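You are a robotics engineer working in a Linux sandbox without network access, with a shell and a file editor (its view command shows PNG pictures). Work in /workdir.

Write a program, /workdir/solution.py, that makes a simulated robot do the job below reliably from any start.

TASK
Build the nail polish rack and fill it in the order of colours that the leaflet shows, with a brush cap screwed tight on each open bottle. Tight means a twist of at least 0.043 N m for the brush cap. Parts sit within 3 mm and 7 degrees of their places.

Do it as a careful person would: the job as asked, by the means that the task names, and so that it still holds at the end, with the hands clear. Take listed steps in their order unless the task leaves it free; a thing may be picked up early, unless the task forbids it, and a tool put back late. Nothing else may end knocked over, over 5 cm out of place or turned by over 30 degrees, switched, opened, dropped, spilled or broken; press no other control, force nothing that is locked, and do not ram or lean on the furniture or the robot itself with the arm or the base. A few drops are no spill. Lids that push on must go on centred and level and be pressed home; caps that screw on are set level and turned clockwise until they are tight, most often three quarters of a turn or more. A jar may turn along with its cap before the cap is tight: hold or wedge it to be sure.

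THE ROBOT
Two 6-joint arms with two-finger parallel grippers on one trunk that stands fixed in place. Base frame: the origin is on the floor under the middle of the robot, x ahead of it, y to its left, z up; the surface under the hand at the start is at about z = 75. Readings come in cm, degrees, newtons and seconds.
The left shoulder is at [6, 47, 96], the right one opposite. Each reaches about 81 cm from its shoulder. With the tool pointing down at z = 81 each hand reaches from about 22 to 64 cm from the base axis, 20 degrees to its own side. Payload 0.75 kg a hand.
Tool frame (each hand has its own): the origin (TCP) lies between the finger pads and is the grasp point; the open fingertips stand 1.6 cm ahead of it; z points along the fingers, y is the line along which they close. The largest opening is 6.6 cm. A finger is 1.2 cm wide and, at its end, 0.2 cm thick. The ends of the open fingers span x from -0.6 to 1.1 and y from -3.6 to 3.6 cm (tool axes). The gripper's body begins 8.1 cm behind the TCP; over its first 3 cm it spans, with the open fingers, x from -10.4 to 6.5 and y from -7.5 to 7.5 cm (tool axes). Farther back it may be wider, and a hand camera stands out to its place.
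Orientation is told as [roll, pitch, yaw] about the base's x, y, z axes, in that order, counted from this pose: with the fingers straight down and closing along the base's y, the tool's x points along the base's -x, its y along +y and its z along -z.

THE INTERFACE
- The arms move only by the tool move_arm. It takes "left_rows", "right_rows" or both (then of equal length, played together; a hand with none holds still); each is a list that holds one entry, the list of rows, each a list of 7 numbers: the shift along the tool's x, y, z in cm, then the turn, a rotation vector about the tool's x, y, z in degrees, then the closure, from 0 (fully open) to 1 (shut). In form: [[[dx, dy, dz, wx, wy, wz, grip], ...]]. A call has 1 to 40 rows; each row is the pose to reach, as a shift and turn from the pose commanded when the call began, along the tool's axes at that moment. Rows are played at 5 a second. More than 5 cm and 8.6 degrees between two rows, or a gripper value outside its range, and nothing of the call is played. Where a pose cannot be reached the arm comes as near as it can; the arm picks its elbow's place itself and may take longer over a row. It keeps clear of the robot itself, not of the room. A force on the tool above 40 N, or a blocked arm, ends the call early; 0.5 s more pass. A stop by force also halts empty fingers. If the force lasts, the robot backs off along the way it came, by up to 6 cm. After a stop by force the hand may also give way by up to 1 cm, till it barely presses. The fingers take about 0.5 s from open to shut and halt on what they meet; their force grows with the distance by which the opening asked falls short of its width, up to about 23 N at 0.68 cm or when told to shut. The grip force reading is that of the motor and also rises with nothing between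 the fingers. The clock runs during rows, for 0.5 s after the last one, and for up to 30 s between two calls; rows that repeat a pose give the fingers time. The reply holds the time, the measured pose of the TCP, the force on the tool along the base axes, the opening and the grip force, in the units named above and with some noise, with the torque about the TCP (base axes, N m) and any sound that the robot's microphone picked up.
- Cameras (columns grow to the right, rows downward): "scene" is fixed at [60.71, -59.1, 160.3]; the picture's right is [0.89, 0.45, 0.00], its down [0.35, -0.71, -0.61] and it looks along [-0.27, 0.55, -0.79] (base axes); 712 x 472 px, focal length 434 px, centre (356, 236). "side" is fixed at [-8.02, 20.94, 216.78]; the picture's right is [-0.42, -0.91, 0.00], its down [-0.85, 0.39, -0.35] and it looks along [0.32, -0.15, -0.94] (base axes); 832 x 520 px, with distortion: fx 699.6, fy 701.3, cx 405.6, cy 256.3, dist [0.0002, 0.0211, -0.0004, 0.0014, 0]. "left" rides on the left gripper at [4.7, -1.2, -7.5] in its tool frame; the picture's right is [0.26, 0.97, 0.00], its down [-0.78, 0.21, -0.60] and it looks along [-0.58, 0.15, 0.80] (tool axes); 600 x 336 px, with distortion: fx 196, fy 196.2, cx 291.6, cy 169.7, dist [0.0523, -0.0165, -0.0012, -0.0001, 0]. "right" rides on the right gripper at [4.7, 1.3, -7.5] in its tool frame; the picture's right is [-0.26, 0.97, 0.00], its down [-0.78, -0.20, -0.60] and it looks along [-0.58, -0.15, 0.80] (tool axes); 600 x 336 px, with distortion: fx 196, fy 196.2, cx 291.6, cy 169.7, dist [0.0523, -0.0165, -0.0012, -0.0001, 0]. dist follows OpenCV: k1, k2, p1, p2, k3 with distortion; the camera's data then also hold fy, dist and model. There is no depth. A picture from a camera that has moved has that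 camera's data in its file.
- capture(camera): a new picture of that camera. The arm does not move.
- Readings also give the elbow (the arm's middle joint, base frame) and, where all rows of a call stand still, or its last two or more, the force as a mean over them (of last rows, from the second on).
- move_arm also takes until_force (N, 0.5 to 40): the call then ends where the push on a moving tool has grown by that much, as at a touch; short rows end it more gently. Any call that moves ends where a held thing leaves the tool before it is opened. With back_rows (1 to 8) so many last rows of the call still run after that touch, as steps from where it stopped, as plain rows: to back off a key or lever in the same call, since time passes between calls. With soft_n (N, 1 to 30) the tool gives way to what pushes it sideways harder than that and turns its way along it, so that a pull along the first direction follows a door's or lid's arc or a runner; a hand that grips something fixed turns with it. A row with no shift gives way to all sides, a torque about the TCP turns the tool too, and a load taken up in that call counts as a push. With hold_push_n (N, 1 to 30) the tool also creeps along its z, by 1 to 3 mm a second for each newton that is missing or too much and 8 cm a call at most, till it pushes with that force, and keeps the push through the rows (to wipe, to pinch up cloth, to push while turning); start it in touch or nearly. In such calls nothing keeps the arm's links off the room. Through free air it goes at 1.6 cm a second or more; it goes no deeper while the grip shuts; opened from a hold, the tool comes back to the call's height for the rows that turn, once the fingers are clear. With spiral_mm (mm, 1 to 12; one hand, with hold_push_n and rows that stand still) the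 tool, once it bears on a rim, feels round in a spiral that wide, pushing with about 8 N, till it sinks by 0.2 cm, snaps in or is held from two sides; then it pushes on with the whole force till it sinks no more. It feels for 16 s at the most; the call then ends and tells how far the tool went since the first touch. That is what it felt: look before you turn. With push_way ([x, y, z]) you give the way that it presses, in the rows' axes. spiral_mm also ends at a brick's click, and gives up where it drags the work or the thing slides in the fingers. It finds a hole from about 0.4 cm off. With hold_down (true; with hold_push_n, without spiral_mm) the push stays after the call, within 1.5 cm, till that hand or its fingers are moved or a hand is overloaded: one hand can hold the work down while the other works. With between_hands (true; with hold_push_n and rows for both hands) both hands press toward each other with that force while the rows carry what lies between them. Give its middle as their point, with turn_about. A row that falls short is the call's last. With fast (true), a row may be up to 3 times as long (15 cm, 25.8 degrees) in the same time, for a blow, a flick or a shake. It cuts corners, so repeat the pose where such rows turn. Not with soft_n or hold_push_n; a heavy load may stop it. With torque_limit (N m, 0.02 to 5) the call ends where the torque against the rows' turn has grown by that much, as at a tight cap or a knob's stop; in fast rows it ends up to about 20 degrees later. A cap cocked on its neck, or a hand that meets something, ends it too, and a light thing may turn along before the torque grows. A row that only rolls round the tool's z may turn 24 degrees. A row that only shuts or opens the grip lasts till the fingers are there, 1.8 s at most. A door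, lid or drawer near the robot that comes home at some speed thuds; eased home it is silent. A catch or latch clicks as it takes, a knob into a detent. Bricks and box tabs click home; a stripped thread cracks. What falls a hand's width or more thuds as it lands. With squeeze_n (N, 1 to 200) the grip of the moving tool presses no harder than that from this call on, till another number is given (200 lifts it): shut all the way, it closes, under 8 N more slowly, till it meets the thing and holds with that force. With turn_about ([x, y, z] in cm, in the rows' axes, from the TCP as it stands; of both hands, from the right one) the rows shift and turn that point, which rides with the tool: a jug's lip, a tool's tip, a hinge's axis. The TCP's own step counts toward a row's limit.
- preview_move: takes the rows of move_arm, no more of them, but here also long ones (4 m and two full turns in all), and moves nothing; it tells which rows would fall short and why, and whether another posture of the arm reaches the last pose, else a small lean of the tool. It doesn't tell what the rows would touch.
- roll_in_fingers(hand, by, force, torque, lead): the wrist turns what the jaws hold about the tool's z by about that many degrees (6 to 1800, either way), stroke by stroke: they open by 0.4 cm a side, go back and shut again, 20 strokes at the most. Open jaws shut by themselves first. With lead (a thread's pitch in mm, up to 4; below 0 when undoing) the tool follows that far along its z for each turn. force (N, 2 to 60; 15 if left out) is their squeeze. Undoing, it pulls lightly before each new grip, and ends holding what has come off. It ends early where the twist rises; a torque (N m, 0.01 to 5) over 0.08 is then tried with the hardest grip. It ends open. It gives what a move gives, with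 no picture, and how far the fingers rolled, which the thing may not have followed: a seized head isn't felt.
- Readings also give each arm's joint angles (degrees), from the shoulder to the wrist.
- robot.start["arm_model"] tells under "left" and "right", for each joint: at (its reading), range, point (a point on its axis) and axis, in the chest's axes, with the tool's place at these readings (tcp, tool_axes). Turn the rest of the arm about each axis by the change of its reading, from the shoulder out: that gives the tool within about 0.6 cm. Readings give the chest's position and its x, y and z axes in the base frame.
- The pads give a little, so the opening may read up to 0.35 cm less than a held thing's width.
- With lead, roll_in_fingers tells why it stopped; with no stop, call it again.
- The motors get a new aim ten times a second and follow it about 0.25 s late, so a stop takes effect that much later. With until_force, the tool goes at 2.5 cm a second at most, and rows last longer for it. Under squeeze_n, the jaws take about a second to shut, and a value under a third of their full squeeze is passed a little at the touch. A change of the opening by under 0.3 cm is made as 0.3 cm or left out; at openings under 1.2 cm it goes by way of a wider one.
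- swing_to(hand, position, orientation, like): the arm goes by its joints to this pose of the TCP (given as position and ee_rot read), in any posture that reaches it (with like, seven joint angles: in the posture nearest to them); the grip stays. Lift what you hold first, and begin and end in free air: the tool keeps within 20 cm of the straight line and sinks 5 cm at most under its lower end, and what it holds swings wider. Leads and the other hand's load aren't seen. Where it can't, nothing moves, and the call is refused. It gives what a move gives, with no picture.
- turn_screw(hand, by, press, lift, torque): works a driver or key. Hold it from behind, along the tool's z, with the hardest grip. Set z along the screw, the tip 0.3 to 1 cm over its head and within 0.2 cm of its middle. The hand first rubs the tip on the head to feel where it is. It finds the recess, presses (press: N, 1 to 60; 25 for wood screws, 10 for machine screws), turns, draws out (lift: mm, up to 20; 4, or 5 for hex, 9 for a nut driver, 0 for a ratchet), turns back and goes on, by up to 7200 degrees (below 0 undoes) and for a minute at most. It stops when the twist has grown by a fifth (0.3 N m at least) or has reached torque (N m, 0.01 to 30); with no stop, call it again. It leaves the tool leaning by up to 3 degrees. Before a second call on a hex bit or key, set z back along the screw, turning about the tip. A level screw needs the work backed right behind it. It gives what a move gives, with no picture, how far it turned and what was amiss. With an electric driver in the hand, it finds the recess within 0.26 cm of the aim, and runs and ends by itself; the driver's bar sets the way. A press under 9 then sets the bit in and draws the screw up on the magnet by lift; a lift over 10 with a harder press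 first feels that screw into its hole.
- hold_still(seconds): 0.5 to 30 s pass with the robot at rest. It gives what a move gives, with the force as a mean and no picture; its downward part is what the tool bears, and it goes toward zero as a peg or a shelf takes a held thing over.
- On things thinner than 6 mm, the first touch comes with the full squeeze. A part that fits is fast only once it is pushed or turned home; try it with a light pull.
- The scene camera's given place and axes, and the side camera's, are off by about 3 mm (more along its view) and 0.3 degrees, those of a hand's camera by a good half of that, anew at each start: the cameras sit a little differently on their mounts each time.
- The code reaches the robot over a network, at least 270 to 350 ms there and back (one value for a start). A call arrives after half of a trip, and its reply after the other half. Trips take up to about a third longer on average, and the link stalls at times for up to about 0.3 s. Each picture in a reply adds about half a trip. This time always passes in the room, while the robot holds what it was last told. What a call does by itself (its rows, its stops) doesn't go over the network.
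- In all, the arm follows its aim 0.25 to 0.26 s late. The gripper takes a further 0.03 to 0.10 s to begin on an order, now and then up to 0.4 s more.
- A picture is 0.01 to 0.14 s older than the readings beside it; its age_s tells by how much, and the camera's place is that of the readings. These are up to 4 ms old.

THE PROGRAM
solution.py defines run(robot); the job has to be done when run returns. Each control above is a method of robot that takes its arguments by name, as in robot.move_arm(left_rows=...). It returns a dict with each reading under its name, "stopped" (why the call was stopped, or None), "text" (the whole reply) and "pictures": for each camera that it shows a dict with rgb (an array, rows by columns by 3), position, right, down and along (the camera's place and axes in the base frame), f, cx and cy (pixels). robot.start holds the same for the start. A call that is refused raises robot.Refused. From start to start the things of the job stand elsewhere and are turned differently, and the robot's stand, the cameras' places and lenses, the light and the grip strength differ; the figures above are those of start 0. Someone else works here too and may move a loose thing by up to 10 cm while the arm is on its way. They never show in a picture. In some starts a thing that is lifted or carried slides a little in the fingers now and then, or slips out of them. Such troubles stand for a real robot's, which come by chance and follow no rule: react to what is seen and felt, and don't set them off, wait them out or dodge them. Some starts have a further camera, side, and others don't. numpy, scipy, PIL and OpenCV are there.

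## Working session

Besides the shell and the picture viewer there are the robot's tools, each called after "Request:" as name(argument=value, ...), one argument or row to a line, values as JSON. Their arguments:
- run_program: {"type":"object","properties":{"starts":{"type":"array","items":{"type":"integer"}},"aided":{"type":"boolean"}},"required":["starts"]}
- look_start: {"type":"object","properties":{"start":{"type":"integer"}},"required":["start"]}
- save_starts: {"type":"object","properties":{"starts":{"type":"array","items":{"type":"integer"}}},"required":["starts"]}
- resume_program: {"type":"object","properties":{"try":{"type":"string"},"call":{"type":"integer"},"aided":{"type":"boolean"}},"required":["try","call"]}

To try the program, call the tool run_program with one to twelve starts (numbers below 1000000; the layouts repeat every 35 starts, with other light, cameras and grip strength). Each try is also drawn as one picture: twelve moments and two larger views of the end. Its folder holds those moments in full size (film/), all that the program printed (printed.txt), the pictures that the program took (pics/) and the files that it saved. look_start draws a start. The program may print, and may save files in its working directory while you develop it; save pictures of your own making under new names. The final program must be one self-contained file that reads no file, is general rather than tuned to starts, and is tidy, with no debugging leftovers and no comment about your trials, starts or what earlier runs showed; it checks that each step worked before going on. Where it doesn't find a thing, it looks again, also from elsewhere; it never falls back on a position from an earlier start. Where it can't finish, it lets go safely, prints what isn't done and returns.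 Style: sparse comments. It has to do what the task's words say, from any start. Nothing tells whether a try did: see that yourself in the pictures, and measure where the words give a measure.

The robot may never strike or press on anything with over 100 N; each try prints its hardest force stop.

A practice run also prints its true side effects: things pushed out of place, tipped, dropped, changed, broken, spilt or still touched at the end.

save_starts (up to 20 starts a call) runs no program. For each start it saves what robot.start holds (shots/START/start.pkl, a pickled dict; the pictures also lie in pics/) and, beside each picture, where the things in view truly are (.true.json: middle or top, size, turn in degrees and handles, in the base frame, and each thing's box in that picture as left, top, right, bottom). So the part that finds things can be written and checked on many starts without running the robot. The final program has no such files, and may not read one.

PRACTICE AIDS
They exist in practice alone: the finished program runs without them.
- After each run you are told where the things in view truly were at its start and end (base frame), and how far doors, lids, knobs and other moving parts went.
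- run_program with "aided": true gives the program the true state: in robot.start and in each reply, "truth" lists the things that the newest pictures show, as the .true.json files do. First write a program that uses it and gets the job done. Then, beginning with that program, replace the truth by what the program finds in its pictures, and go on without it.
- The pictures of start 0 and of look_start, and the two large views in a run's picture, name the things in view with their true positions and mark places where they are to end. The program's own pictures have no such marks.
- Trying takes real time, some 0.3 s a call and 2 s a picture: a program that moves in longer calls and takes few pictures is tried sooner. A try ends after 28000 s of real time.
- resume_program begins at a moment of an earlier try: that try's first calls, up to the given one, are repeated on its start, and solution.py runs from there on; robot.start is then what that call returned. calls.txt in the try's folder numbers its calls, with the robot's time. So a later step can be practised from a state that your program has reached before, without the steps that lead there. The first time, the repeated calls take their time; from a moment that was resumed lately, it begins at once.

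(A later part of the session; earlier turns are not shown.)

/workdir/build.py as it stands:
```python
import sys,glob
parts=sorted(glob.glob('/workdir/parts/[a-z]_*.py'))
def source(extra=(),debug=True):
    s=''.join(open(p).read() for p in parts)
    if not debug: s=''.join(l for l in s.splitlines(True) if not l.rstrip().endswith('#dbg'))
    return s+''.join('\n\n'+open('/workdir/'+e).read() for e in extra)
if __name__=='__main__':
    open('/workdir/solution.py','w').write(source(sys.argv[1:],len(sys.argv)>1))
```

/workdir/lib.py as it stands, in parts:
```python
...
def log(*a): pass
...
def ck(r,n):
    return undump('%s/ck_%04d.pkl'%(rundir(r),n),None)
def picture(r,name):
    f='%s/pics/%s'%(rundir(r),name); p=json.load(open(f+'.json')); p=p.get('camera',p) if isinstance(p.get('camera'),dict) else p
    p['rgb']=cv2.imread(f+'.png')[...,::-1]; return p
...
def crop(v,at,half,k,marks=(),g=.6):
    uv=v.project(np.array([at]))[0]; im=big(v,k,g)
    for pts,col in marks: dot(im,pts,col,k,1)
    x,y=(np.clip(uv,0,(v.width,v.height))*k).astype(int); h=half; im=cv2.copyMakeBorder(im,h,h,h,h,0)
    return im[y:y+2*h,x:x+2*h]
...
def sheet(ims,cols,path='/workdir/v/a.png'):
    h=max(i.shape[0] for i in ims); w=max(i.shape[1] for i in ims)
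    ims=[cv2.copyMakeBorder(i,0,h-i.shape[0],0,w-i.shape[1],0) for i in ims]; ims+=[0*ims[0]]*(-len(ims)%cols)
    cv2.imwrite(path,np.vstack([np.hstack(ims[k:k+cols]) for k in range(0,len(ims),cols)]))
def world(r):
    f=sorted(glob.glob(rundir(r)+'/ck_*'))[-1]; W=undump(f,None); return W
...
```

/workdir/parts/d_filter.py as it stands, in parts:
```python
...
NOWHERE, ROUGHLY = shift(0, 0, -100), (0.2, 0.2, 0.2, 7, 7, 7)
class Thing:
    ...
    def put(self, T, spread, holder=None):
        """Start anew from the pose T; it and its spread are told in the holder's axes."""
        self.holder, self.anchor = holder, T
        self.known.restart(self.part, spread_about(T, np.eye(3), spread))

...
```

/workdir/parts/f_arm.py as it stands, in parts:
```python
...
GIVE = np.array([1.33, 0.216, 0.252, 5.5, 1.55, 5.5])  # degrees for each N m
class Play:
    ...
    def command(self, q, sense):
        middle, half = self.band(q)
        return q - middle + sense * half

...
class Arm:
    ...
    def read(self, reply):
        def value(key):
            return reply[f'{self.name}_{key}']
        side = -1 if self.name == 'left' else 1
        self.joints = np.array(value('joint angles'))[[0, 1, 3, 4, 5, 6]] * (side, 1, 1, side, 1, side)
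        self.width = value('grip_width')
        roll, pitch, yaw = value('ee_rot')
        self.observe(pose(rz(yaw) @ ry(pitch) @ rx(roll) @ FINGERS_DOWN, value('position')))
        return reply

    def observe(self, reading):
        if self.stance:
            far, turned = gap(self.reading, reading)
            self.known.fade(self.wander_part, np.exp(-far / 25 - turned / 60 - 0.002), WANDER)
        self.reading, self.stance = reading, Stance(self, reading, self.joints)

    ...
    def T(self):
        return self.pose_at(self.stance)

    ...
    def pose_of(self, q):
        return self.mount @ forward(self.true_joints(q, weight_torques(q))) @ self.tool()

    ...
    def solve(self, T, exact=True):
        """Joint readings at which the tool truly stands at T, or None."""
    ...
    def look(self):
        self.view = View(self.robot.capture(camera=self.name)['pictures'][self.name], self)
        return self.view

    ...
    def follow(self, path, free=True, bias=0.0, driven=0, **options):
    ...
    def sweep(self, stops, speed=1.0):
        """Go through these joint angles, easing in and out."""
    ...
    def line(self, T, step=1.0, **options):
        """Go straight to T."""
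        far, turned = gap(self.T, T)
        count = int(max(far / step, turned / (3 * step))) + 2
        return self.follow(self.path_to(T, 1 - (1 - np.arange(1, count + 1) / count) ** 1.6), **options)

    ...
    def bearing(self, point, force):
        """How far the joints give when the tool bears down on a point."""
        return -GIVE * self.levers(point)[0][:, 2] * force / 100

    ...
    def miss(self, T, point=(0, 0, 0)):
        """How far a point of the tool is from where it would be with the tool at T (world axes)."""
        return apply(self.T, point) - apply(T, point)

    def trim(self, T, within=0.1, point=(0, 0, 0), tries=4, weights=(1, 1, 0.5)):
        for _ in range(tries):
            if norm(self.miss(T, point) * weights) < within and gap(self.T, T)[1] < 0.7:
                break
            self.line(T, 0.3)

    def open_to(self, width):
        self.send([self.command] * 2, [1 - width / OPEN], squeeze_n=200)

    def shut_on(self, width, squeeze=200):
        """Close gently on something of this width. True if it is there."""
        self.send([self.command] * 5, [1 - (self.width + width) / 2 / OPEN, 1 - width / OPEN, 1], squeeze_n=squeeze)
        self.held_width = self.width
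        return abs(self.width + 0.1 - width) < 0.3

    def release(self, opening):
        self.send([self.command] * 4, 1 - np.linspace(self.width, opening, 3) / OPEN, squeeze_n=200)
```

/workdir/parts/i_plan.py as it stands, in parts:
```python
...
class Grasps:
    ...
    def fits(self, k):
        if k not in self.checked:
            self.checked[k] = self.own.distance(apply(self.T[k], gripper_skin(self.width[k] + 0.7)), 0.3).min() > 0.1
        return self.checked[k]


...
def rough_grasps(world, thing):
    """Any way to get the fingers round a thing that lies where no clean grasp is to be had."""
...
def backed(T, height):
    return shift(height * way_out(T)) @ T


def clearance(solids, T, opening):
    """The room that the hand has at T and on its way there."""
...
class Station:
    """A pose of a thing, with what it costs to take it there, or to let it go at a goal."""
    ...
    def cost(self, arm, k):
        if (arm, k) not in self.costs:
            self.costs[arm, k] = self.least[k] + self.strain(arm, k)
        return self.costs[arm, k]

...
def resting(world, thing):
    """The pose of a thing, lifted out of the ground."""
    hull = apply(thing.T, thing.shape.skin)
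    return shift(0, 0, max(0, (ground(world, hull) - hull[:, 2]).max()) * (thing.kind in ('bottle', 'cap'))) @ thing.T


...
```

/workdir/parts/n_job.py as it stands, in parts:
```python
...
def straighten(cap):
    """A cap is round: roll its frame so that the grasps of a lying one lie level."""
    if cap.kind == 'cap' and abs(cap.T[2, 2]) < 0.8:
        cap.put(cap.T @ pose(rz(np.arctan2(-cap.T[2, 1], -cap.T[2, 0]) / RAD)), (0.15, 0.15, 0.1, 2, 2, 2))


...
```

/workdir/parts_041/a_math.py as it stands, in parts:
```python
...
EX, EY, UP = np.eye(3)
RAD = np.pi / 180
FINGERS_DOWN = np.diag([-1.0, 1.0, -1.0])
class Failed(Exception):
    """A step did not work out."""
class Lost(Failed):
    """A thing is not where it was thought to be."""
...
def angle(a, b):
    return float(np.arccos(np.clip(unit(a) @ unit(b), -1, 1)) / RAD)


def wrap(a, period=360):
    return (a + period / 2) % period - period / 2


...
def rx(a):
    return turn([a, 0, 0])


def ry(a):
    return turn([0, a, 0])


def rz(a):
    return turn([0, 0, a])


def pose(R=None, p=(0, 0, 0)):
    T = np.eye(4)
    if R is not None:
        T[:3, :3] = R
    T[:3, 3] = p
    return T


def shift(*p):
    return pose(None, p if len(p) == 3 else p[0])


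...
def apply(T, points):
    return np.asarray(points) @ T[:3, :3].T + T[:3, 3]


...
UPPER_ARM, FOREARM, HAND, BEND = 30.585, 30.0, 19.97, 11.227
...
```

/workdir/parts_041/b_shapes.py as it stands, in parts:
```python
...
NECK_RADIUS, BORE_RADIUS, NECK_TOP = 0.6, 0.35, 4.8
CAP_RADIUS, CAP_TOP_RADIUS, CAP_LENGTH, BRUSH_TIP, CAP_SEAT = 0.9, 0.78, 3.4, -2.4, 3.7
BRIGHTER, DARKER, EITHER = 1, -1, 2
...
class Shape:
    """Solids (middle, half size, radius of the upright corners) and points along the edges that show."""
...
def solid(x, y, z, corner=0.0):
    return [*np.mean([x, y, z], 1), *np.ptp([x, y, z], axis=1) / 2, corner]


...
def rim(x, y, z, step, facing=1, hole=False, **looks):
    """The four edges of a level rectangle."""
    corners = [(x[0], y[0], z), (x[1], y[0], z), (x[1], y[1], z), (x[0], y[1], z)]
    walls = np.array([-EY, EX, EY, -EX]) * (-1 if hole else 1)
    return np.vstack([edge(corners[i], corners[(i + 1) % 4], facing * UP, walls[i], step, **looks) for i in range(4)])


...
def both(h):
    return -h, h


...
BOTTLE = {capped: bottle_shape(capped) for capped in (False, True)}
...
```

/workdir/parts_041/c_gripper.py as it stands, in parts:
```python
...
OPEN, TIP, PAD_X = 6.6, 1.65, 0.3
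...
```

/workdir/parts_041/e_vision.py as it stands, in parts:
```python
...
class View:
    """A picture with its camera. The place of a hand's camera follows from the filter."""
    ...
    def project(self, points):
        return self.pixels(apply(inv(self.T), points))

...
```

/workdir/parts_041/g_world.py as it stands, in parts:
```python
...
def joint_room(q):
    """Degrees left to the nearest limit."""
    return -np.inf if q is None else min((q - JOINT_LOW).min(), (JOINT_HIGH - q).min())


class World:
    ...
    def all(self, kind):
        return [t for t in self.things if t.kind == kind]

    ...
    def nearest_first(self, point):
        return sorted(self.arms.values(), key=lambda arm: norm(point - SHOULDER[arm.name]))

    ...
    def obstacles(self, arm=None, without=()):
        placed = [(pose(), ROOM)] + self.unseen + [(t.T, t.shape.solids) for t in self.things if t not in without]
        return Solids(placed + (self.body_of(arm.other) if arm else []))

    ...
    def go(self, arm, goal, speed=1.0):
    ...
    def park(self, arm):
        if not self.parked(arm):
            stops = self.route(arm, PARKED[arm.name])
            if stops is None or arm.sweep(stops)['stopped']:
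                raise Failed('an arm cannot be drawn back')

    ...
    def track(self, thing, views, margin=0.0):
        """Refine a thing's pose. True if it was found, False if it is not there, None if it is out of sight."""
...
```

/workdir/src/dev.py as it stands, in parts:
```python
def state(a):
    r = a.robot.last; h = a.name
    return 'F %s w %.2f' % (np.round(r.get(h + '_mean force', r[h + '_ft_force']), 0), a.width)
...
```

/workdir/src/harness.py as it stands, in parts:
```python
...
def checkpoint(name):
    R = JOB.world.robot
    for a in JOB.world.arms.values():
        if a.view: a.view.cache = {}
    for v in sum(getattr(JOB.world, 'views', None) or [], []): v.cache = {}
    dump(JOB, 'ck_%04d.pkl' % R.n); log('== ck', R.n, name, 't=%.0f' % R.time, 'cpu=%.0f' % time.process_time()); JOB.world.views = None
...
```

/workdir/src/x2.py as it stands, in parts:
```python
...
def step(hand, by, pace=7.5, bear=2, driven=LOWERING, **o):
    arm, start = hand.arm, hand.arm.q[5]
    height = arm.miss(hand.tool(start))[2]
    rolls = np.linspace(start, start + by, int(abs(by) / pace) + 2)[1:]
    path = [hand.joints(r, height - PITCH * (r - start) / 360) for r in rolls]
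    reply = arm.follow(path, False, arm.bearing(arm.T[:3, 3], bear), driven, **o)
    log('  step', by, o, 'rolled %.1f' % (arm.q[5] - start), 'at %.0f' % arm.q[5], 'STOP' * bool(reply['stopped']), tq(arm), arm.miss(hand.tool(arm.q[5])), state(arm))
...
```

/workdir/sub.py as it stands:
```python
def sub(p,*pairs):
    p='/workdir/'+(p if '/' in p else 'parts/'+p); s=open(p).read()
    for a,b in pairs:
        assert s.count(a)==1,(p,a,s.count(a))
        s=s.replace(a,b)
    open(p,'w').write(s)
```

```bash
cd /workdir; cat > parts/m_screw.py <<'EOF'


# ---------------------------------------------------------------- screwing a cap on

PITCH, CAP_WIDTH, GRIP_HEIGHT, HOVER = 0.33, 1.65, CAP_SEAT + 1.55, 3.6
ROLL_LIMIT, LEAST_TURN, NEARLY_HOME, MOST_TURN = 146, 450, 630, 1500
SCREW_SQUEEZE, TIGHT = 19, 0.06
LOWERING = np.array([0, 1, 1, 0, 0, 0])


class Twister:
    """A hand that stands straight over a bottle and rolls about the bottle's axis, feeling the twist step by step."""

    def __init__(self, world, bottle):
        self.world, self.bottle = world, bottle
        self.arm = world.nearest_first(bottle.at)[0]
        self.caps = [cap for cap in world.all('cap') if cap.holder is bottle]
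        self.idle, self.felt = [], [0.0] * 3

    def joints(self, roll, away=(0, 0, 0)):
        """Joint angles with the wrist on the bottle's axis, at a roll, and the fingertips round the cap."""
        at = apply(self.bottle.T, (0, 0, NECK_TOP))
        at[2] = self.bottle.place.T[2, 3] + GRIP_HEIGHT
        tips, yaw = pose(ry(-PAD_X / (HAND + TIP) / RAD)) @ shift(-PAD_X, 0, -TIP), 0
        for _ in range(3):
            q = self.arm.solve(pose(rz(yaw) @ FINGERS_DOWN, at + away) @ tips)
            if q is None:
                raise Failed(f'the hand does not reach over the {self.bottle}')
            yaw += wrap(q[5] - roll)
        return q

    def tool(self, roll, height=0.0):
        return self.arm.pose_of(self.joints(roll, height * UP))

    def opening(self, roll):
        solids = self.world.obstacles(without=[self.bottle, *self.caps])
        return next((width for width in (4.2, 3.4) if clearance(solids, self.tool(roll), width) > 0.1), 2.8)

    def wrist_torque(self):
        """As the motor tells it, and as the joint's lag does."""
        return (self.arm.torque + (self.arm.command[5] - self.arm.q[5]) / GIVE[5]) / 2

    def feel_friction(self):
        for roll in np.linspace(-ROLL_LIMIT, 60 - ROLL_LIMIT, 5):
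            self.arm.sweep([self.joints(roll, HOVER * UP)])
            self.idle.append(self.wrist_torque())
        del self.idle[0]
        log('idle', np.array(self.idle))  #dbg

    def grip(self, roll):
        """True if the cap is between the fingers."""
        arm = self.arm
        arm.sweep([self.joints(roll, HOVER * UP)])
        if abs(arm.width - self.opening(roll)) > 0.3:
            arm.open_to(self.opening(roll))
        self.world.track(self.bottle, self.world.look(arm), 0.1)
        arm.line(self.tool(roll, 1.4), 0.5)
        if arm.miss(self.tool(roll, 1.4))[2] > 0.8:
            return False
        arm.trim(self.tool(roll, 1.4), 0.1, weights=(1, 1, 0.15))
        arm.line(self.tool(roll), 0.35)
        log('twister', arm.miss(self.tool(roll)), arm.width, state(arm))  #dbg
        return arm.shut_on(CAP_WIDTH, SCREW_SQUEEZE)

    def is_tight(self):
        return np.mean(self.felt[-3:]) > TIGHT

    def stride(self):
        if max(self.felt[-2:]) > 0.7 * TIGHT:
            return 8
        return 49 if self.bottle.turned < NEARLY_HOME else 18

    def roll(self, sense):
        """Roll while bearing down, so that the bottle stays in its pocket, till the cap is tight or the wrist is at its end."""
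        arm = self.arm
        away, width = arm.miss(self.tool(arm.q[5]))[2] * UP, arm.width
        while sense * arm.q[5] < ROLL_LIMIT - 5 and arm.width > width - 0.15 and not self.is_tight():
            start, by = arm.q[5], sense * min(self.stride(), ROLL_LIMIT - sense * arm.q[5])
            turns = np.linspace(0, by, int(abs(by) / 7.5) + 2)[1:]
            path = [self.joints(start + turned, away - PITCH * turned / 360 * UP) for turned in turns]
            if arm.follow(path, False, arm.bearing(arm.T[:3, 3], 2), LOWERING)['stopped']:
                return
            away = away - PITCH * by / 360 * UP - 0.4 * arm.miss(self.tool(arm.q[5])) * (1, 1, 0)
            away[:2] = np.clip(away[:2], -0.3, 0.3)
            self.bottle.turned = max(self.bottle.turned + by, 0)
            if sense > 0:
                self.felt.append(self.wrist_torque() - np.median(self.idle))
                self.idle += [self.wrist_torque()] * bool(self.felt[-1] < TIGHT)
            log('rolled', arm.q[5], self.bottle.turned, 'felt %.3f tq %.3f' % (self.felt[-1], arm.torque), away, arm.miss(self.tool(arm.q[5])), state(arm))  #dbg

    def stroke(self, sense):
        arm = self.arm
        if self.grip(-sense * ROLL_LIMIT):
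            self.roll(sense)
        held = abs(arm.width - CAP_WIDTH) < 0.45
        arm.release(min(self.opening(arm.q[5]), 3.4))
        arm.line(self.tool(arm.q[5], HOVER), 0.7)
        if not held:
            raise Lost(self.bottle, 'has no cap where the fingers feel for it')


def screw(world, bottle):
    """Turn the cap stroke by stroke till it resists with more than the twist that is asked for."""
    hand = Twister(world, bottle)
    world.park(hand.arm.other)
    world.go(hand.arm, hand.joints(-ROLL_LIMIT, HOVER * UP))
    hand.feel_friction()
    for _ in range(9):
        hand.stroke(1)
        bottle.shape = BOTTLE[True]
        world.things = [thing for thing in world.things if thing not in hand.caps]
        checkpoint('stroke')  #dbg
        if hand.is_tight() and bottle.turned > LEAST_TURN:
            return
        if hand.is_tight():
            # A cap that binds this early is cocked.
            hand.felt = [0.0] * 3
            hand.stroke(-1)
        elif bottle.turned > MOST_TURN:
            break
    raise Failed(f'the cap on the {bottle} does not tighten')
EOF
cat > /tmp/e2.py <<'EOF'
from sub import sub
sub('f_arm.py', ("""        self.observe(pose(rz(yaw) @ ry(pitch) @ rx(roll) @ FINGERS_DOWN, value('position')))
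""", """        self.observe(pose(rz(yaw) @ ry(pitch) @ rx(roll) @ FINGERS_DOWN, value('position')))
        self.torque = -self.reading[:3, 2] @ value('wrist_torque')
"""))
EOF
PYTHONPATH=. python3 /tmp/e2.py
cat > v/q3.py <<'EOF'
from lib import *
J = ck('044_start23', 1309); W = J.world
for t in W.things:
    print(t, t.middle, t.holder, bool(t.place), angle(t.T[:3,2], UP))
print(W.middle, W.edge)
EOF
cat lib.py; ./py v/q3.py; ./lg 041_start23 "cap" | head -12
```

```text
import build,pickle,sys,glob,json,os,time
exec(compile(build.source(),'/workdir/v/lib_src.py','exec')); open('/workdir/v/lib_src.py','w').write(build.source())
from mont import mont
from dev import load,truth
np.set_printoptions(precision=2,suppress=True,linewidth=190)
def log(*a): pass
def snap(*a): pass
class Stub:
    def __init__(s,start): s.start=start
def dot(im,uv,col,k=1,r=.6):
    for u in uv:
        if np.abs(u).max()<3000: cv2.circle(im,(int(((u[0]+.5)*k-.5)*16),int(((u[1]+.5)*k-.5)*16)),int(r*16),col,-1,cv2.LINE_AA,4)
def big(v,k=1,g=.75):
    im=np.clip(255*(v.rgb[...,::-1]/255.)**g,0,255).astype(np.uint8)
    return cv2.resize(im,None,fx=k,fy=k,interpolation=cv2.INTER_CUBIC) if k!=1 else im
def views(path):
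    x,P,st,L=pickle.load(open(path,'rb')); out=[]
    for tag,h,p,T,j in L:
        v=View(p); v.given=T; v.tag=tag; v.h=h; out.append(v)
    return st,out
def ortho(v,T,xr,yr,res,g=.7):
    """picture of the plane z=0 of frame T; x right, y up"""
    X,Y=np.meshgrid(np.arange(xr[0],xr[1],1/res),np.arange(yr[1],yr[0],-1/res)); uv=v.project(apply(T,np.dstack([X,Y,0*X]))).astype(np.float32)
    return cv2.remap(big(v,1,g),uv,None,cv2.INTER_CUBIC)
def grid(im,xr,yr,res,step=1):
    for x in np.arange(np.ceil(xr[0]),xr[1],step):
        cv2.putText(im,'%d'%x,(int((x-xr[0])*res)-4,im.shape[0]-3),0,.35,(0,255,255),1)
        for y in np.arange(np.ceil(yr[0]),yr[1],step): cv2.circle(im,(int(round((x-xr[0])*res)),int(round((yr[1]-y)*res))),1,(0,0,255),-1)
    for y in np.arange(np.ceil(yr[0]),yr[1],step): cv2.putText(im,'%d'%y,(1,int((yr[1]-y)*res)+4),0,.35,(0,255,255),1)
    return im
import io,traceback
_log=log
exec(open('/workdir/src/harness.py').read()); log=_log
def rundir(r): return sorted(glob.glob('/workdir/runs/%s*'%r))[0]
def ck(r,n):
    return undump('%s/ck_%04d.pkl'%(rundir(r),n),None)
def picture(r,name):
    f='%s/pics/%s'%(rundir(r),name); p=json.load(open(f+'.json')); p=p.get('camera',p) if isinstance(p.get('camera'),dict) else p
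    p['rgb']=cv2.imread(f+'.png')[...,::-1]; return p
def pic(W,r,name,width=None):
    p=picture(r,name); h=name.split('_')[1]
    if h not in W.arms: return View(p)
    a=W.arms[h]; a.joints=inverse(shift(-SHOULDER[h])@View(p).given@inv(a.eye))
    if width is not None: a.width=width
    return View(p,a)
def crop(v,at,half,k,marks=(),g=.6):
    uv=v.project(np.array([at]))[0]; im=big(v,k,g)
    for pts,col in marks: dot(im,pts,col,k,1)
    x,y=(np.clip(uv,0,(v.width,v.height))*k).astype(int); h=half; im=cv2.copyMakeBorder(im,h,h,h,h,0)
    return im[y:y+2*h,x:x+2*h]
def outline(v,shape,T,blockers=None):
    s=Sight(v,shape.edges,inv(v.T)@T,blockers or Scenery([(T,shape.solids)],[(NOWHERE,shape.solids)]))
    return s.lay(np.zeros(6))[0] if s.count else np.zeros((0,2))
def sheet(ims,cols,path='/workdir/v/a.png'):
    h=max(i.shape[0] for i in ims); w=max(i.shape[1] for i in ims)
    ims=[cv2.copyMakeBorder(i,0,h-i.shape[0],0,w-i.shape[1],0) for i in ims]; ims+=[0*ims[0]]*(-len(ims)%cols)
    cv2.imwrite(path,np.vstack([np.hstack(ims[k:k+cols]) for k in range(0,len(ims),cols)]))
def world(r):
    f=sorted(glob.glob(rundir(r)+'/ck_*'))[-1]; W=undump(f,None); return W
def surveyed(run='038'):
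    for d in sorted(glob.glob('/workdir/runs/%s_*'%run),key=lambda d:int(d.split('start')[1])):
        W=undump(sorted(glob.glob(d+'/ck_*'))[-1],None); W.number=int(d.split('start')[1]); yield W
def shots_of(r):
    """call number -> picture path"""
    d=rundir(r); caps=[int(l.split()[0]) for l in open(d+'/calls.txt') if 'capture' in l]
    pics=sorted((int(os.path.basename(f).split('_')[0]),f) for f in glob.glob(d+'/pics/*.png')); pics=[f for k,f in pics if k>0]
    return dict(zip(caps[::-1],pics[::-1]))
tray [44.62 35.51 75.31] None False 0.08399299647615369
tray [ 44.85 -24.67  75.28] None False 0.12794812486089463
base [35.5   1.16 75.74] None False 0.1081111653774714
leaflet [76.12  5.67 85.53] None False 60.34635452494901
tier [35.62  7.05 83.73] base True 0.1550174729743552
tier [35.52  2.35 81.12] base True 0.1926335069303835
tier [35.38 -2.32 78.53] base True 0.15271992843942064
side [43.72  2.15 76.02] base True 0.040446746176892895
side [27.33  2.58 76.05] base True 0.11202444503663865
dryer [ 60.05 -51.82  78.7 ] None False 0.003764480386778839
red bottle [30.61 -2.19 79.85] tier True 0.2231102029836594
orange bottle [35.41 -2.39 79.63] tier True 0.0732318679267448
yellow bottle [40.22 -2.48 79.95] tier True 0.29869456170322606
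green bottle [30.67  2.4  82.6 ] tier True 0.10456401681693378
teal bottle [35.49  2.29 82.44] tier True 0.9205867207058641
blue bottle [40.25  2.29 82.4 ] tier True 0.49343696253088043
purple bottle [30.87  7.31 85.17] tier True 1.1372152916773228
pink bottle [35.59  7.08 85.06] tier True 0.24698508309593767
brown bottle [35.4  34.7  77.17] None False 0.8065892028408144
cap [ 72.68 -17.32  75.76] None False 88.32823229094537
[44.39  5.84 75.6 ] 23.89321934996059
 pinned cap .33 .27 .88
 pinned cap .33 .27 .88
find cap True [50.62 -23.5 76.51] 93.10
 pinned cap .32 .28 .90
 pinned cap .32 .29 .90
 pinned cap .32 .09 .68
find cap True [34.29 -26.51 76.51] 91.41
 pinned cap .45 .34 .86
 pinned cap .45 .33 .85
find cap True [59.68 -7.34 75.86] 91.44
 pinned cap .44 .33 .33
 pinned cap .44 .35 .38
```

```bash
cd /workdir; ./lg 041_start23 "find cap|seek" | head -12; cat > v/q3.py <<'EOF'
from lib import *
J = ck('044_start23', 1309); W = J.world
c = W.all('cap')[0]
ims = []
for n in ('000_scene', '000_side'):
    try:
        v = View(picture('041_start23', n))
    except Exception as e:
        print(e); continue
    ims.append(crop(v, c.middle + (-8, 0, 0), 300, 4, [(v.project(apply(c.T, [(0,0,0),(0,0,3.4),(0,0,-2.4)])), (0,255,0))]))
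sheet(ims, 2)
EOF
./py v/q3.py; sed -n 1,128p parts/k_survey.py
```

```text
find cap True [50.62 -23.5 76.51] 93.10
find cap True [34.29 -26.51 76.51] 91.41
find cap True [59.68 -7.34 75.86] 91.44
find cap True [71.04 -16.79 75.7 ] 88.46
find cap True [35.62 5.42 77.35] 86.13


# ---------------------------------------------------------------- the first look round

ON_TABLE, LEAFLET_SPREAD = (1, 1, 0.02, 0.03, 0.03, 2), (1, 1, 0.3, 0.5, 1, 1.5)
HEAP = np.array([4, -27, 0])
# Beyond the workplace stand other people's things.
CLUTTER = np.array([solid((36, 90), both(120), (0, 22)), solid((-25, 36), (60, 120), (0, 12)), solid((-25, 36), (-120, -66), (0, 10))])


def find_tray(world, tray, side, views):
    plan = Plan((44, 0), 62, TRAY_TOP, 0.5)
    slopes = plan.slopes(views, 0.6) * (plan.points[..., 1:2] * side > -2)
    return world.settle(tray, [T for _, T in scan(plan, slopes, TRAY_PATTERN, range(-8, 9, 2), 2)], ON_TABLE, views, 0.4)


def find_base(world, base, views, near, reach):
    plan = Plan(near, reach + 14, TABLE + 2 * BASE_TOP, 0.25)
    found = scan(plan, plan.slopes(views, 0.3), BASE_PATTERN, range(0, 360, 4), 2)
    reverse = shift(0, 2 * ROW_Y, 0) @ pose(rz(180))
    guesses = [shift(0, 0, -BASE_TOP) @ T @ way for _, T in found for way in (pose(), reverse)]
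    if any(thing.holder is base for thing in world.things):
        guesses += [shift(x, y, 0) @ base.T for x, y in itertools.product((-1.5, 0, 1.5), repeat=2)]
    return world.settle(base, guesses, (0.6, 0.6, 0.02, 0.03, 0.03, 3), views)


def find_tier(world, tier, views, near, reach):
    plan = Plan(near, reach + 10, TRAY_TOP + 1.4, 0.2)
    others = Solids([(t.T, t.shape.solids) for t in world.all('tier')])
    if all(side.place for side in world.all('side')):
        seats = [world.all('base')[0].T @ tier_pose(row) for row in (-1, 0, 1)]
        if world.settle(tier, [T for T in seats if others.distance(T[None, :3, 3])[0] > 0], (0.4, 0.4, 0.6, 5, 4, 2), views):
            return True
    for _, T in scan(plan, plan.slopes(views, 0.25), TIER_PATTERN, range(0, 180, 3), 9):
        T[2, 3] = ground(world, apply(T, [(-5, 0, 0), (5, 0, 0)])).mean() + 0.8
        if others.distance(apply(T, [(-6, 0, 0), (0, 0, 0), (6, 0, 0)])).min() > 0.8:
            if world.settle(tier, [T], (0.3, 0.3, 0.3, 4, 4, 2), views):
                return True
    return False


def find_side(world, side, views):
    guesses = [holder.T @ local for holder, local in side_stands(world, side)]
    return world.settle(side, guesses, (0.4, 0.15, 0.1, 1, 1, 1), views, 0.35)


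def find(world, thing, views, near, reach):
    """Search the pictures for a thing within some reach of a point."""
    if thing.kind == 'base':
        return find_base(world, thing, views, near, reach)
    thing.put(NOWHERE, ROUGHLY)
    if thing.kind == 'tier':
        found = find_tier(world, thing, views, near, reach)
    elif thing.kind == 'side':
        found = find_side(world, thing, views)
    else:
        found = find_small(world, thing, views, near, reach)
    if not found:
        thing.put(NOWHERE, ROUGHLY)
    log('find', str(thing), found, thing.at, angle(thing.T[:3, 2], UP))  #dbg
    return found


def seek(world, thing, reach=11):
    """Look for a thing round where it was last seen, then with the other hand, then everywhere. True if it was found."""
    if thing.kind != 'base':
        thing.vanish()
    near = thing.last_seen if thing.missing else thing.at
    world.unseen.append((shift(near[0], near[1], TABLE), np.array([solid(both(40), both(40), (0, 9))])))
    try:
        arms, views = world.nearest_first(near), []
        rounds = [(arms[0], near, reach, 4), (arms[0], near, reach + 10, 6), (arms[1], near, reach + 10, 5)]
        rounds += [(arm, world.middle + HEAP * (1, -np.sign(SHOULDER[arm.name][1]), 1), 30, 10) for arm in arms]
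        for arm, middle, half, count in rounds:
            points = patch(middle, both(half), both(half), 3).reshape(-1, 3)
            world.park(arm.other)
            views += cover(world, arm, points[points[:, 0] > world.edge], count)
            if find(world, thing, views, middle, half):
                return True
    finally:
        world.unseen.pop()
    return False


def find_again(world, thing):
    """Take a better look at where a thing was; if it is not there, search for it."""
    if not thing.missing:
        arm, was, views = world.nearest_first(thing.at)[0], thing.T, []
        world.open_up(arm)
        world.park(arm.other)
        for _ in range(2):
            if world.turn_to(arm, thing, views):
                views += world.look(arm, but=thing)
        if views and confirm(world, thing, views, (0.6, 0.6, 0.4, 6, 6, 12)):
            if gap(was, thing.T)[0] < 0.4:
                thing.least_support = max(thing.least_support - 0.08, 0.3)
            if thing.place and not thing.place.holds(thing):
                thing.place = None
            return
        if thing.kind == 'tier' and any(other.holder is thing for other in world.things):
            return
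        if thing.kind == 'cap' and not thing.place:
            thing.mirages.append(thing.T)
    for cap in world.all('cap'):
        if cap.holder is thing:
            cap.place = None
            cap.vanish()
    thing.place, thing.identified = None, thing.identified and thing.tight
    seek(world, thing)


def glance(world, arm, q):
    world.go(arm, q)
    view = arm.look()
    for kind in ('base', 'tray', 'tier', 'side'):
        for mark in world.all(kind):
            world.track(mark, [view], max(0.6 - mark.least_support, 0))
    return view


def towards(arm, point):
    return unit((SHOULDER[arm.name] - point) * (1, 1, 0))


def learn_arm(world, arm, mark):
    """Look at one thing with the wrist turned in several ways."""
    views = []
    for distance, roll in ((32, 0), (32, 70), (30, 140), (28, -130), (28, -60)):
```

View /workdir/v/a.png

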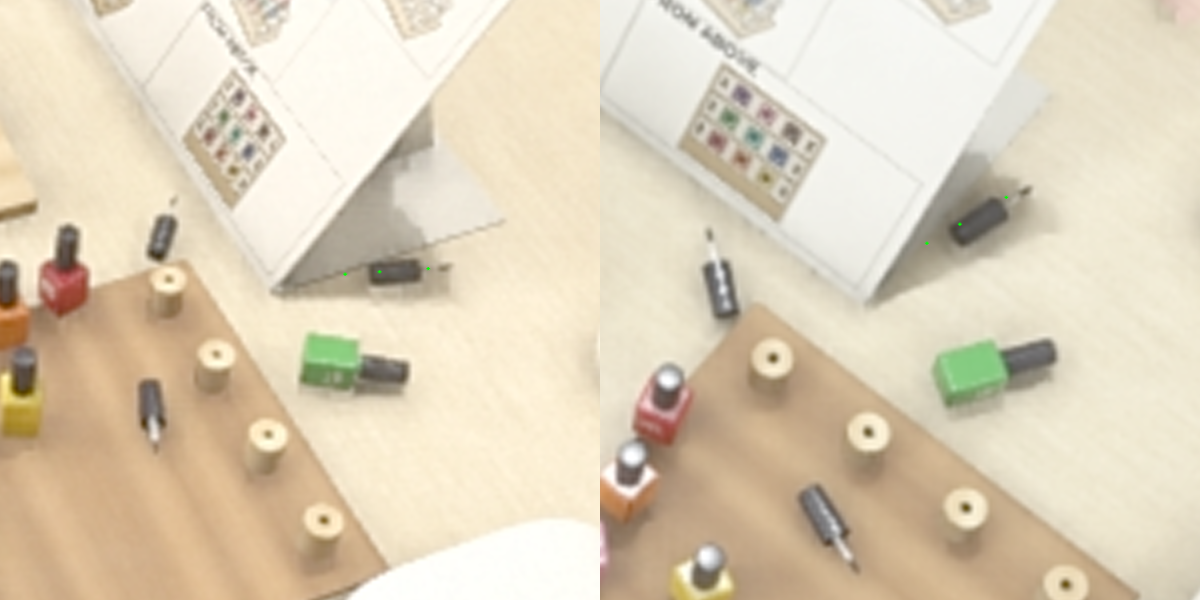

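```bash
cd /workdir; grep -n -A14 "def leaflet_shape\|^LEAFLET" parts/b_shapes.py | head -50; cat parts/h_small.py; cat parts/h_space.py
```

```text
154:def leaflet_shape():
155-    x, y = both(21), (0, 30)
156-    return Shape([solid(x, y, (-13, -0.1))], [rim(x, y, 0, 0.8, crease=EITHER), rim(*MAP, 0, 0.3, crease=DARKER)])
157-
158-
159-def dryer_shape():
160-    x, y, corner = 9.5, 10.7, 4.5
161-    edges = [uprights(x - corner, y - corner, (1.5, 6.5), 0.5, radius=corner)]
162-    for a, (half, other) in zip(SQUARE, ((x, y), (y, x)) * 2):
163-        for z, radius, facing in ((1.2, 1.2, -1), (6.2, 2.8, 1)):
164-            middle, along = heading(a) * (half - radius) + z * UP, heading(a + 90) * (other - corner)
165-            edges.append(edge(middle - along, middle + along, facing * UP, heading(a), 0.5, radius=radius))
166-    return Shape([solid(both(x), both(y), (0, 7.4), corner), solid(both(x - 0.9), both(y - 0.9), (7.4, 9.3), corner)], edges)
167-
168-
--
171:LEAFLET, DRYER = leaflet_shape(), dryer_shape()
172-BOTTLE = {capped: bottle_shape(capped) for capped in (False, True)}
173-HOLDERS = [(x, -11.4) for x in both(7.6)]
174-STANDS = [(11.45, y, 2.7) for y in (-10.5, -3.5, 3.5, 10.5)]
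175-TRAY = {'left': tray_shape([solid((x - 5.8, x + 5.8), (y + 0.35 * s, y + s), (0, 1.1)) for x, y in HOLDERS for s in (-1, 1)]),
176-        'right': tray_shape([rod(1.25, (0, z), x, y) for x, y, z in STANDS])}


# ---------------------------------------------------------------- finding bottles and caps

def patch(middle, x, y, step, z=TRAY_TOP + 1):
    steps = [np.arange(low, high + 0.01, step) for low, high in (x, y)]
    return np.dstack([*np.meshgrid(middle[0] + steps[0], middle[1] + steps[1], indexing='ij'), np.full([len(s) for s in steps], z)])


def learn_white(world, arm, views):
    """The colour of the bare table in this arm's camera."""
    solids = Solids([(t.T, t.shape.solids) for t in world.things])
    points = patch(world.middle, (-18, 17), (-45, 45), 1.5, TABLE).reshape(-1, 3)
    points, colours = points[solids.distance(points) > 1.5], []
    for view in views:
        at, _, shown = view.spots(points)
        colours.append(view.rgb[at][shown & ~solids.hide(view.T[:3, 3], points)])
    arm.white = np.median(np.vstack(colours), 0).astype(np.float32)


def ground(world, points):
    """Height of the table, or of a tray, the base or a seated tier, under each point."""
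    height = np.full(points.shape[:-1], TABLE)
    for thing in world.all('tray') + world.all('base'):
        plate = thing.shape.solids[0]
        inside = (np.abs((points - thing.at) @ thing.T[:3, :2]) < plate[3:5] - 0.1).all(-1)
        height[inside] = TABLE + 2 * plate[5]
    for tier in world.all('tier'):
        if tier.place:
            inside = (np.abs((points - tier.at) @ tier.T[:3, :2]) < TIER.solids[0, 3:5]).all(-1)
            height[inside & (points[..., 2] > tier.at[2])] = tier.at[2] + TIER.solids[0, 5]
    return height


def blobs(world, views, grid, free, worth, count):
    """Points of a level grid that have the wanted colour from all sides, best first."""
    total, weight = 0, 0.3
    points = grid.reshape(-1, 3)
    for view in views:
        at, far, shown = view.spots(points)
        value = worth[view.tones[at]]
        doubtful = shown & (cv2.dilate((value > 0.3).astype(np.uint8).reshape(grid.shape[:2]), np.ones((3, 3))).ravel() > 0)
        if doubtful.any():
            shown[doubtful] = ~world.blockers(view).hide(view.T[:3, 3], points[doubtful])
        good = shown * np.clip(25 / far, 0, 1.3) ** 2
        total, weight = total + good * np.maximum(value, -0.3), weight + good
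    score = cv2.blur(np.float32(total / weight).reshape(grid.shape[:2]), (3, 3)) * free
    found = []
    while len(found) < count and score.max() > 0.12:
        at = grid[np.unravel_index(score.argmax(), score.shape)]
        found.append(at)
        score[np.linalg.norm(grid - at, axis=2) < 2.3] = 0
    return found


def best_views(world, views, point, count=8):
    """The views that show a point best, with their weights."""
    points = point + 0.9 * np.vstack([np.eye(3), -np.eye(3)[:2]])
    weights = []
    for view in views:
        _, far, shown = view.spots(points)
        weights.append((shown & ~world.blockers(view).hide(view.T[:3, 3], points, 1.5)).mean() ** 2 * min(25 / far[0], 1.5) ** 1.5)
    return [(views[k], weights[k]) for k in np.argsort(weights)[::-1][:count] if weights[k] > 0.1]


class Hunt:
    """Search for the pose in which a bottle or cap covers its own colours in all views."""

    def __init__(self, world, shape, worth, views):
        self.world, self.shape, self.worth, self.views = world, shape, worth, views
        self.middle = shape.solids[0, :3]
        parts = [skin_of(s * (1, 1, 1, 0.9, 0.9, 0.93, 0.9))[::2] for s in shape.solids]
        self.points, self.hull = np.vstack(parts) - self.middle, shape.skin[::3] - self.middle
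        self.paint = np.repeat(shape.paints, [len(p) for p in parts])
        self.weight = np.concatenate([np.full(len(p), (0.3, 1, 0.6)[k] / len(p)) for p, k in zip(parts, shape.paints)])

    def rested(self, R, at):
        hull = self.hull @ R.transpose(0, 2, 1) + at[:, None]
        return at + (ground(self.world, hull) - hull[..., 2]).max(1)[:, None] * UP

    def score(self, R, at):
        points, total = self.points @ R.transpose(0, 2, 1) + at[:, None], 0
        for view, weight in self.views:
            spots, _, shown = view.spots(points)
            total = total + weight * (self.worth[self.paint, view.tones[spots]] * shown) @ self.weight
        return total / (0.3 + sum(weight for _, weight in self.views))

    def score_of(self, T):
        return self.score(T[None, :3, :3], apply(T, self.middle)[None])[0]

    def run(self, near, turns):
        random = np.random.default_rng(2)
        spots = patch(near, both(0.8), both(0.8), 0.4, near[2]).reshape(-1, 3)
        R, at = np.repeat(turns, len(spots), 0), np.tile(spots, (len(turns), 1))
        for size in (1, 0.7, 0.45, 0.25, 0):
            at = self.rested(R, at)
            score = self.score(R, at) - 0.03 * np.minimum(np.abs(R[:, 2]).sum(1) - 1, 0.3)
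            best = np.argsort(-score)[:8]
            kept = np.tile(best, 20)
            moves = random.standard_normal((len(kept), 6)) * size * (0.25, 0.25, 0, 9, 9, 12) * (np.arange(len(kept)) >= 8)[:, None]
            moves[1::2, 3:5] = 0
            R, at = Rotation.from_rotvec(moves[:, 3:] * RAD).as_matrix() @ R[kept], at[kept] + moves[:, :3]
        return float(score[best[0]]), pose(R[0], at[0]) @ shift(-self.middle)


STANDING = np.array([rz(a) for a in range(0, 90, 15)])
LYING = [np.array([rz(a + b) @ ry(90) for a in (-30, -15, 0, 15, 30, 45)]) for b in SQUARE]


def pin_down(world, thing, views, near, stand=None):
    """Fit a bottle or a cap near a point, or in a stand. Gives its merit, its shape, its pose and the match."""
    views, worth, found, best = best_views(world, views, near), verdicts(thing.colour), [], (0,)
    if not views:
        return best
    for shape in [thing.shape] if thing.identified else BOTTLE.values():
        hunt = Hunt(world, shape, worth, views)
        if stand is None:
            tried = [(*hunt.run(near, turns), hunt) for turns in LYING + [STANDING] * (thing.kind == 'bottle')]
            found += sorted(tried, key=lambda f: -f[0])[:3]
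        else:
            found.append((hunt.score_of(stand), stand, hunt))
    top = max(f[0] for f in found)
    for _, T, hunt in [f for f in found if f[0] > max(top - 0.4 * abs(top), -0.15)]:
        thing.shape = hunt.shape
        thing.put(T, ROUGHLY)
        match = fit(world.known, thing, thing.shape.edges, [v for v, _ in views[:6]], world.blockers, thing.likeness)
        if match:
            score = hunt.score_of(T @ twist(np.median(match.error.reshape(-1, 6), 0))) + 0.2 * (stand is not None)
            log('     pinned', str(thing), top, score, match.support)  #dbg
            if score > 0.05 and match.support > (0.62 if thing.kind == 'cap' else 0.55 - 0.1 * score):
                best = max(best, (score + match.support, hunt.shape, T, match), key=lambda b: b[0])
    thing.put(NOWHERE, ROUGHLY)
    return best


def stands_for(world, thing):
    """The poses in which a cap stands in the tray or in a bottle, or a bottle in a pocket."""
    if thing.kind == 'cap':
        necks = [b.T @ shift(0, 0, CAP_SEAT + 0.5) for b in world.all('bottle') if b.place and b.shape is BOTTLE[False]]
        return [world.all('tray')[1].T @ shift(p) for p in STANDS] + necks
    return [t.T @ shift(k * POCKET_PITCH, 0, 0.8 - POCKET_DEPTH) for t in world.all('tier') if t.place for k in (-1, 0, 1)]


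def is_like(A, B):
    return norm(apply(A, 1.7 * UP) - apply(B, 1.7 * UP)) < 1.2 and angle(A[:3, 2], B[:3, 2]) < 25


def find_small(world, thing, views, near, reach):
    """Search for a bottle or a cap: in its stands, on the table and on the rack. True if it was found."""
    is_cap, best = thing.kind == 'cap', (0,)
    solids = Solids([(t.T, t.shape.solids[t.kind in ('tray', 'base'):]) for t in world.things])
    spots = [(T[:3, 3] + 1.7 * UP, T) for T in stands_for(world, thing) if solids.distance(T[None, :3, 3] + 1.7 * UP)[0] > 0.3]
    rack = Solids([(world.all('base')[0].T, np.array([solid(both(11), both(10), both(30))]))])
    grids = [patch(near, both(reach), both(reach), 0.4, TABLE + (1.2 if is_cap else 1.9))]
    grids.append(patch(world.all('base')[0].at, both(13), both(13), 0.4, TABLE + 20))
    grids[1][..., 2] = ground(world, grids[1]) + (0.9 if is_cap else 1.4)
    for grid in grids:
        free = solids.distance(grid.reshape(-1, 3)).reshape(grid.shape[:2]) > 0.4
        free &= (grid[..., 0] > world.edge + 3 * is_cap - 0.5) & (grid is grids[0] or grid[..., 2] > TABLE + 2.2)
        spots += [(p, None) for p in blobs(world, views, grid, free, verdicts(thing.colour)[2 if is_cap else 1], 5)]
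    for spot, stand in spots:
        merit, *found = pin_down(world, thing, views, spot, stand) if np.abs(spot - near)[:2].max() < reach + 1 else (0,)
        if found and not any(is_like(found[1], T) for T in thing.mirages):
            # The shadows in the rack look much like caps.
            best = max(best, (merit - 0.4 * (is_cap and rack.distance(spot[None])[0] < 0), *found), key=lambda b: b[0])
        if best[0] > 1.1:
            break
    if best[0]:
        _, thing.shape, T, match = best
        thing.put(T, ROUGHLY)
        thing.identified = True
        believe(world.known, match)
    return best[0] > 0


# ---------------------------------------------------------------- the table and what else stands on it

def find_table_edge(world, views):
    grid = patch(world.middle, (-30, -15), (-45, 45), 0.25, TABLE)[:, ::6]
    total, weight = 0, 1e-3
    for view in views:
        at, far, shown = view.spots(grid)
        good = shown * (view.T[0, 3] > grid[..., 0] - 3) / far ** 2
        total, weight = total + (good * PALETTE[view.tones[at], TONE['table']]).sum(1), weight + good.sum(1)
    share = total / weight
    return grid[np.argmin(np.cumsum(share - share[-12:].mean() / 2)), 0, 0]


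def find_dryer(world, views):
    """The one big white thing beside the bottles' tray."""
    grid = patch(world.middle, (-20, 36), (-72, -30), 1.0, TABLE + 5)
    total, weight = 0, 1e-3
    for view in views:
        at, far, shown = view.spots(grid)
        total, weight = total + shown * PALETTE[view.tones[at], TONE['white']] / far ** 2, weight + shown / far ** 2
    score = cv2.blur(np.float32(total / weight), (21, 19), borderType=cv2.BORDER_CONSTANT)
    near = grid[np.unravel_index(score.argmax(), score.shape)]
    if score.max() > 0.4:
        guesses, spread = [flat(near[0], near[1] + y, TABLE, 0) for y in (0, -2)], (1.2, 1.5, 0.02, 0.03, 0.03, 3)
        world.settle(world.add('dryer', DRYER, guesses[0], spread), guesses, spread, views, 0.2)


def read_leaflet(leaflet, views):
    """The pocket (row, column) of each colour in the leaflet's view from above, in the order of filling."""
    pockets = list(itertools.product((1, 0, -1), (-1, 0, 1)))
    middles = np.array([MAP_MIDDLE + MAP_PITCH * (column, row, 0) for row, column in pockets])
    square = np.array([0.42 * heading(a) / np.abs(heading(a)).max() for a in range(0, 360, 15)])
    shifts = patch((0, 0), both(0.4), both(0.4), 0.05, 0).reshape(-1, 1, 3)
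    total, weight = 0, 0
    for view in views:
        _, far, shown = view.spots(apply(leaflet.T, middles))
        facing = (view.T[:3, 3] - apply(leaflet.T, MAP_MIDDLE)) @ leaflet.T[:3, 2]
        if shown.all() and facing > 0.5 * far[4] and far[4] < 45:
            caps = view.sample(view.image, view.project(apply(leaflet.T, middles + shifts)))
            points = middles[:, None] + square + shifts[caps.sum((1, 2)).argmin()]
            seen = np.median(view.sample(view.image, view.project(apply(leaflet.T, points))), 1)
            total, weight = total + seen / view.arm.white / far[4] ** 4, weight + 1 / far[4] ** 4
    if not weight:
        return None

    def relative(colours):
        light = np.log(colours + 0.08)
        light -= light.mean(0)
        hue = light - light.mean(1, keepdims=True)
        return np.c_[hue / hue.std(), 0.6 * light.mean(1) / light.mean(1).std()]

    wanted = relative(np.array([np.multiply(TINTS[name][:3], TINTS[name][4]) for name in PAINTS]))
    misfit = np.linalg.norm(relative(total / weight)[:, None] - wanted, axis=2)
    chosen = linear_sum_assignment(misfit ** 2)[1]
    log('leaflet', misfit[range(9), chosen], [PAINTS[k] for k in chosen])  #dbg
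    return {PAINTS[k]: pocket for k, pocket in zip(chosen, pockets)} if misfit[range(9), chosen].mean() < 0.9 else None
```

```bash
cd /workdir; cat > v/q3.py <<'EOF'
from lib import *
J = ck('044_start23', 1309); W = J.world
c = W.all('cap')[0]; L = W.all('leaflet')[0]
print(L.T, c.T)
c.put(c.T @ shift(0,0,3.4) @ pose(rx(180)), ROUGHLY); straighten(c)
def test(tag):
    t0 = time.time()
    for f in (plan, plan_fetch):
        leg = f(W, c); print(tag, f.__name__, leg.cost, leg.total, leg.arm and (angle(leg.start.tools[leg.k][:3,2], -UP), leg.start.opening(leg.k), joint_room(leg.arm.solve(leg.start.tools[leg.k]))), time.time() - t0)
test('slab')
x, y = both(21), (0, 30)
L.shape = Shape([solid(x, y, (-0.5, -0.1)), solid(both(16), y, (-13, -0.1))], [rim(x, y, 0, 0.8, crease=EITHER)])
test('thin')
arm = W.arms['right']
g = rough_grasps(W, c); S = Station(g, W.obstacles(without=[c]), resting(W, c))
rows = []
for k in range(len(g.T)):
    q = arm.solve(S.tools[k])
    if joint_room(q) > -8: rows.append((S.opening(k)[0], joint_room(q), joint_room(arm.solve(backed(S.tools[k], 5))), g.cost[k], S.least[k], g.fits(k), g.width[k], np.arctan2(S.tools[k][1,2], S.tools[k][0,2])/RAD, angle(S.tools[k][:3,2], -UP), S.tools[k][2,0]))
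print(len(g.T), len(rows)); print(np.array(sorted(rows, reverse=True)[:25], float))
L.put(NOWHERE, ROUGHLY); test('none')
EOF
./py v/q3.py; grep -n "JOINT_LOW" parts/a_math.py | head -2
```

```text
[[ 0.01  0.49 -0.87 63.01]
 [-1.    0.   -0.01  5.61]
 [-0.    0.87  0.49 75.73]
 [ 0.    0.    0.    1.  ]] [[  0.03   0.31   0.95  71.06]
 [ -0.01   0.95  -0.31 -16.8 ]
 [ -1.    -0.     0.03  75.71]
 [  0.     0.     0.     1.  ]]
slab plan inf inf None 0.27314186096191406
slab plan_fetch inf inf None 1.4281196594238281
thin plan inf inf None 0.2692384719848633
thin plan_fetch inf inf None 1.3821508884429932
3256 135
[[-0.01 -2.91  2.24  3.28  0.91  1.    3.8  43.07 49.12 -0.74]
 [-0.16 -1.25  3.95  3.88  0.91  1.    3.8  43.07 49.12 -0.74]
 [-0.25 -3.05  2.86  3.03  0.72  1.    3.84 42.11 48.   -0.74]
 [-0.42  2.22  8.24  3.54  0.91  1.    3.77 26.15 49.12 -0.74]
 [-0.44  0.47  6.32  3.36  0.72  1.    3.66 27.11 48.   -0.74]
 [-0.52  2.13  8.    3.16  0.91  1.    3.3  28.07 49.12 -0.74]
 [-0.53 -5.2   0.79  2.43  0.72  1.    4.5  42.11 48.   -0.74]
 [-0.55 -5.25 -0.    3.14  0.67  1.    3.01 31.99 37.69 -0.59]
 [-0.56 -6.97 -0.92  4.14  0.91  1.    3.16 28.07 49.12 -0.74]
 [-0.56  1.22  7.68  1.93  0.91  1.    2.68 13.07 49.12 -0.74]
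 [-0.57 -3.15 -0.37  3.56  0.67  1.    3.79 22.23 37.69  0.59]
 [-0.57  0.25  6.1   2.58  0.91  1.    3.52 28.07 49.12 -0.74]
 [-0.58 -3.99  1.93  3.36  0.72  1.    3.99 27.11 48.   -0.74]
 [-0.58 -2.04  3.82  3.16  0.91  1.    3.3  28.07 49.12 -0.74]
 [-0.59  1.12  6.56  3.83  0.91  1.    3.39 11.15 49.12 -0.74]
 [-0.6  -3.46  3.2   1.93  0.91  1.    2.68 13.07 49.12 -0.74]
 [-0.64 -0.83  5.68  1.36  0.91  1.    3.   13.07 49.12 -0.74]
 [-0.65 -6.79 -6.89  3.38  0.41  1.    3.56 27.11 36.    0.59]
 [-0.65 -2.9   2.99  2.09  0.72  1.    3.26 12.11 48.   -0.74]
 [-0.66 -3.87  1.6   3.85  0.91  1.    3.51 11.15 49.12 -0.74]
 [-0.66 -7.55 -0.64  1.35  0.67  1.    2.74 16.99 37.69  0.59]
 [-0.67 -5.23  1.26  1.92  0.67  1.    2.47 16.99 37.69 -0.59]
 [-0.67 -1.58  4.28  2.76  0.72  1.    3.68 27.11 48.   -0.74]
 [-0.68 -1.21  4.23  3.24  0.91  1.    3.45 11.15 49.12 -0.74]
 [-0.73 -4.89  0.73  3.56  0.67  1.    3.79 22.23 37.69 -0.59]]
none plan inf inf None 0.25879549980163574
none plan_fetch 8.085889883465432 8.085889883465432 (49.117607890999224, (np.float64(0.06669274831783241), np.float64(4.568779086387036)), np.float64(2.220767380285757)) 1.6073317527770996
150:JOINT_LOW = np.array([-170, -95, BEND + 18, -130, 10, -168])
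```

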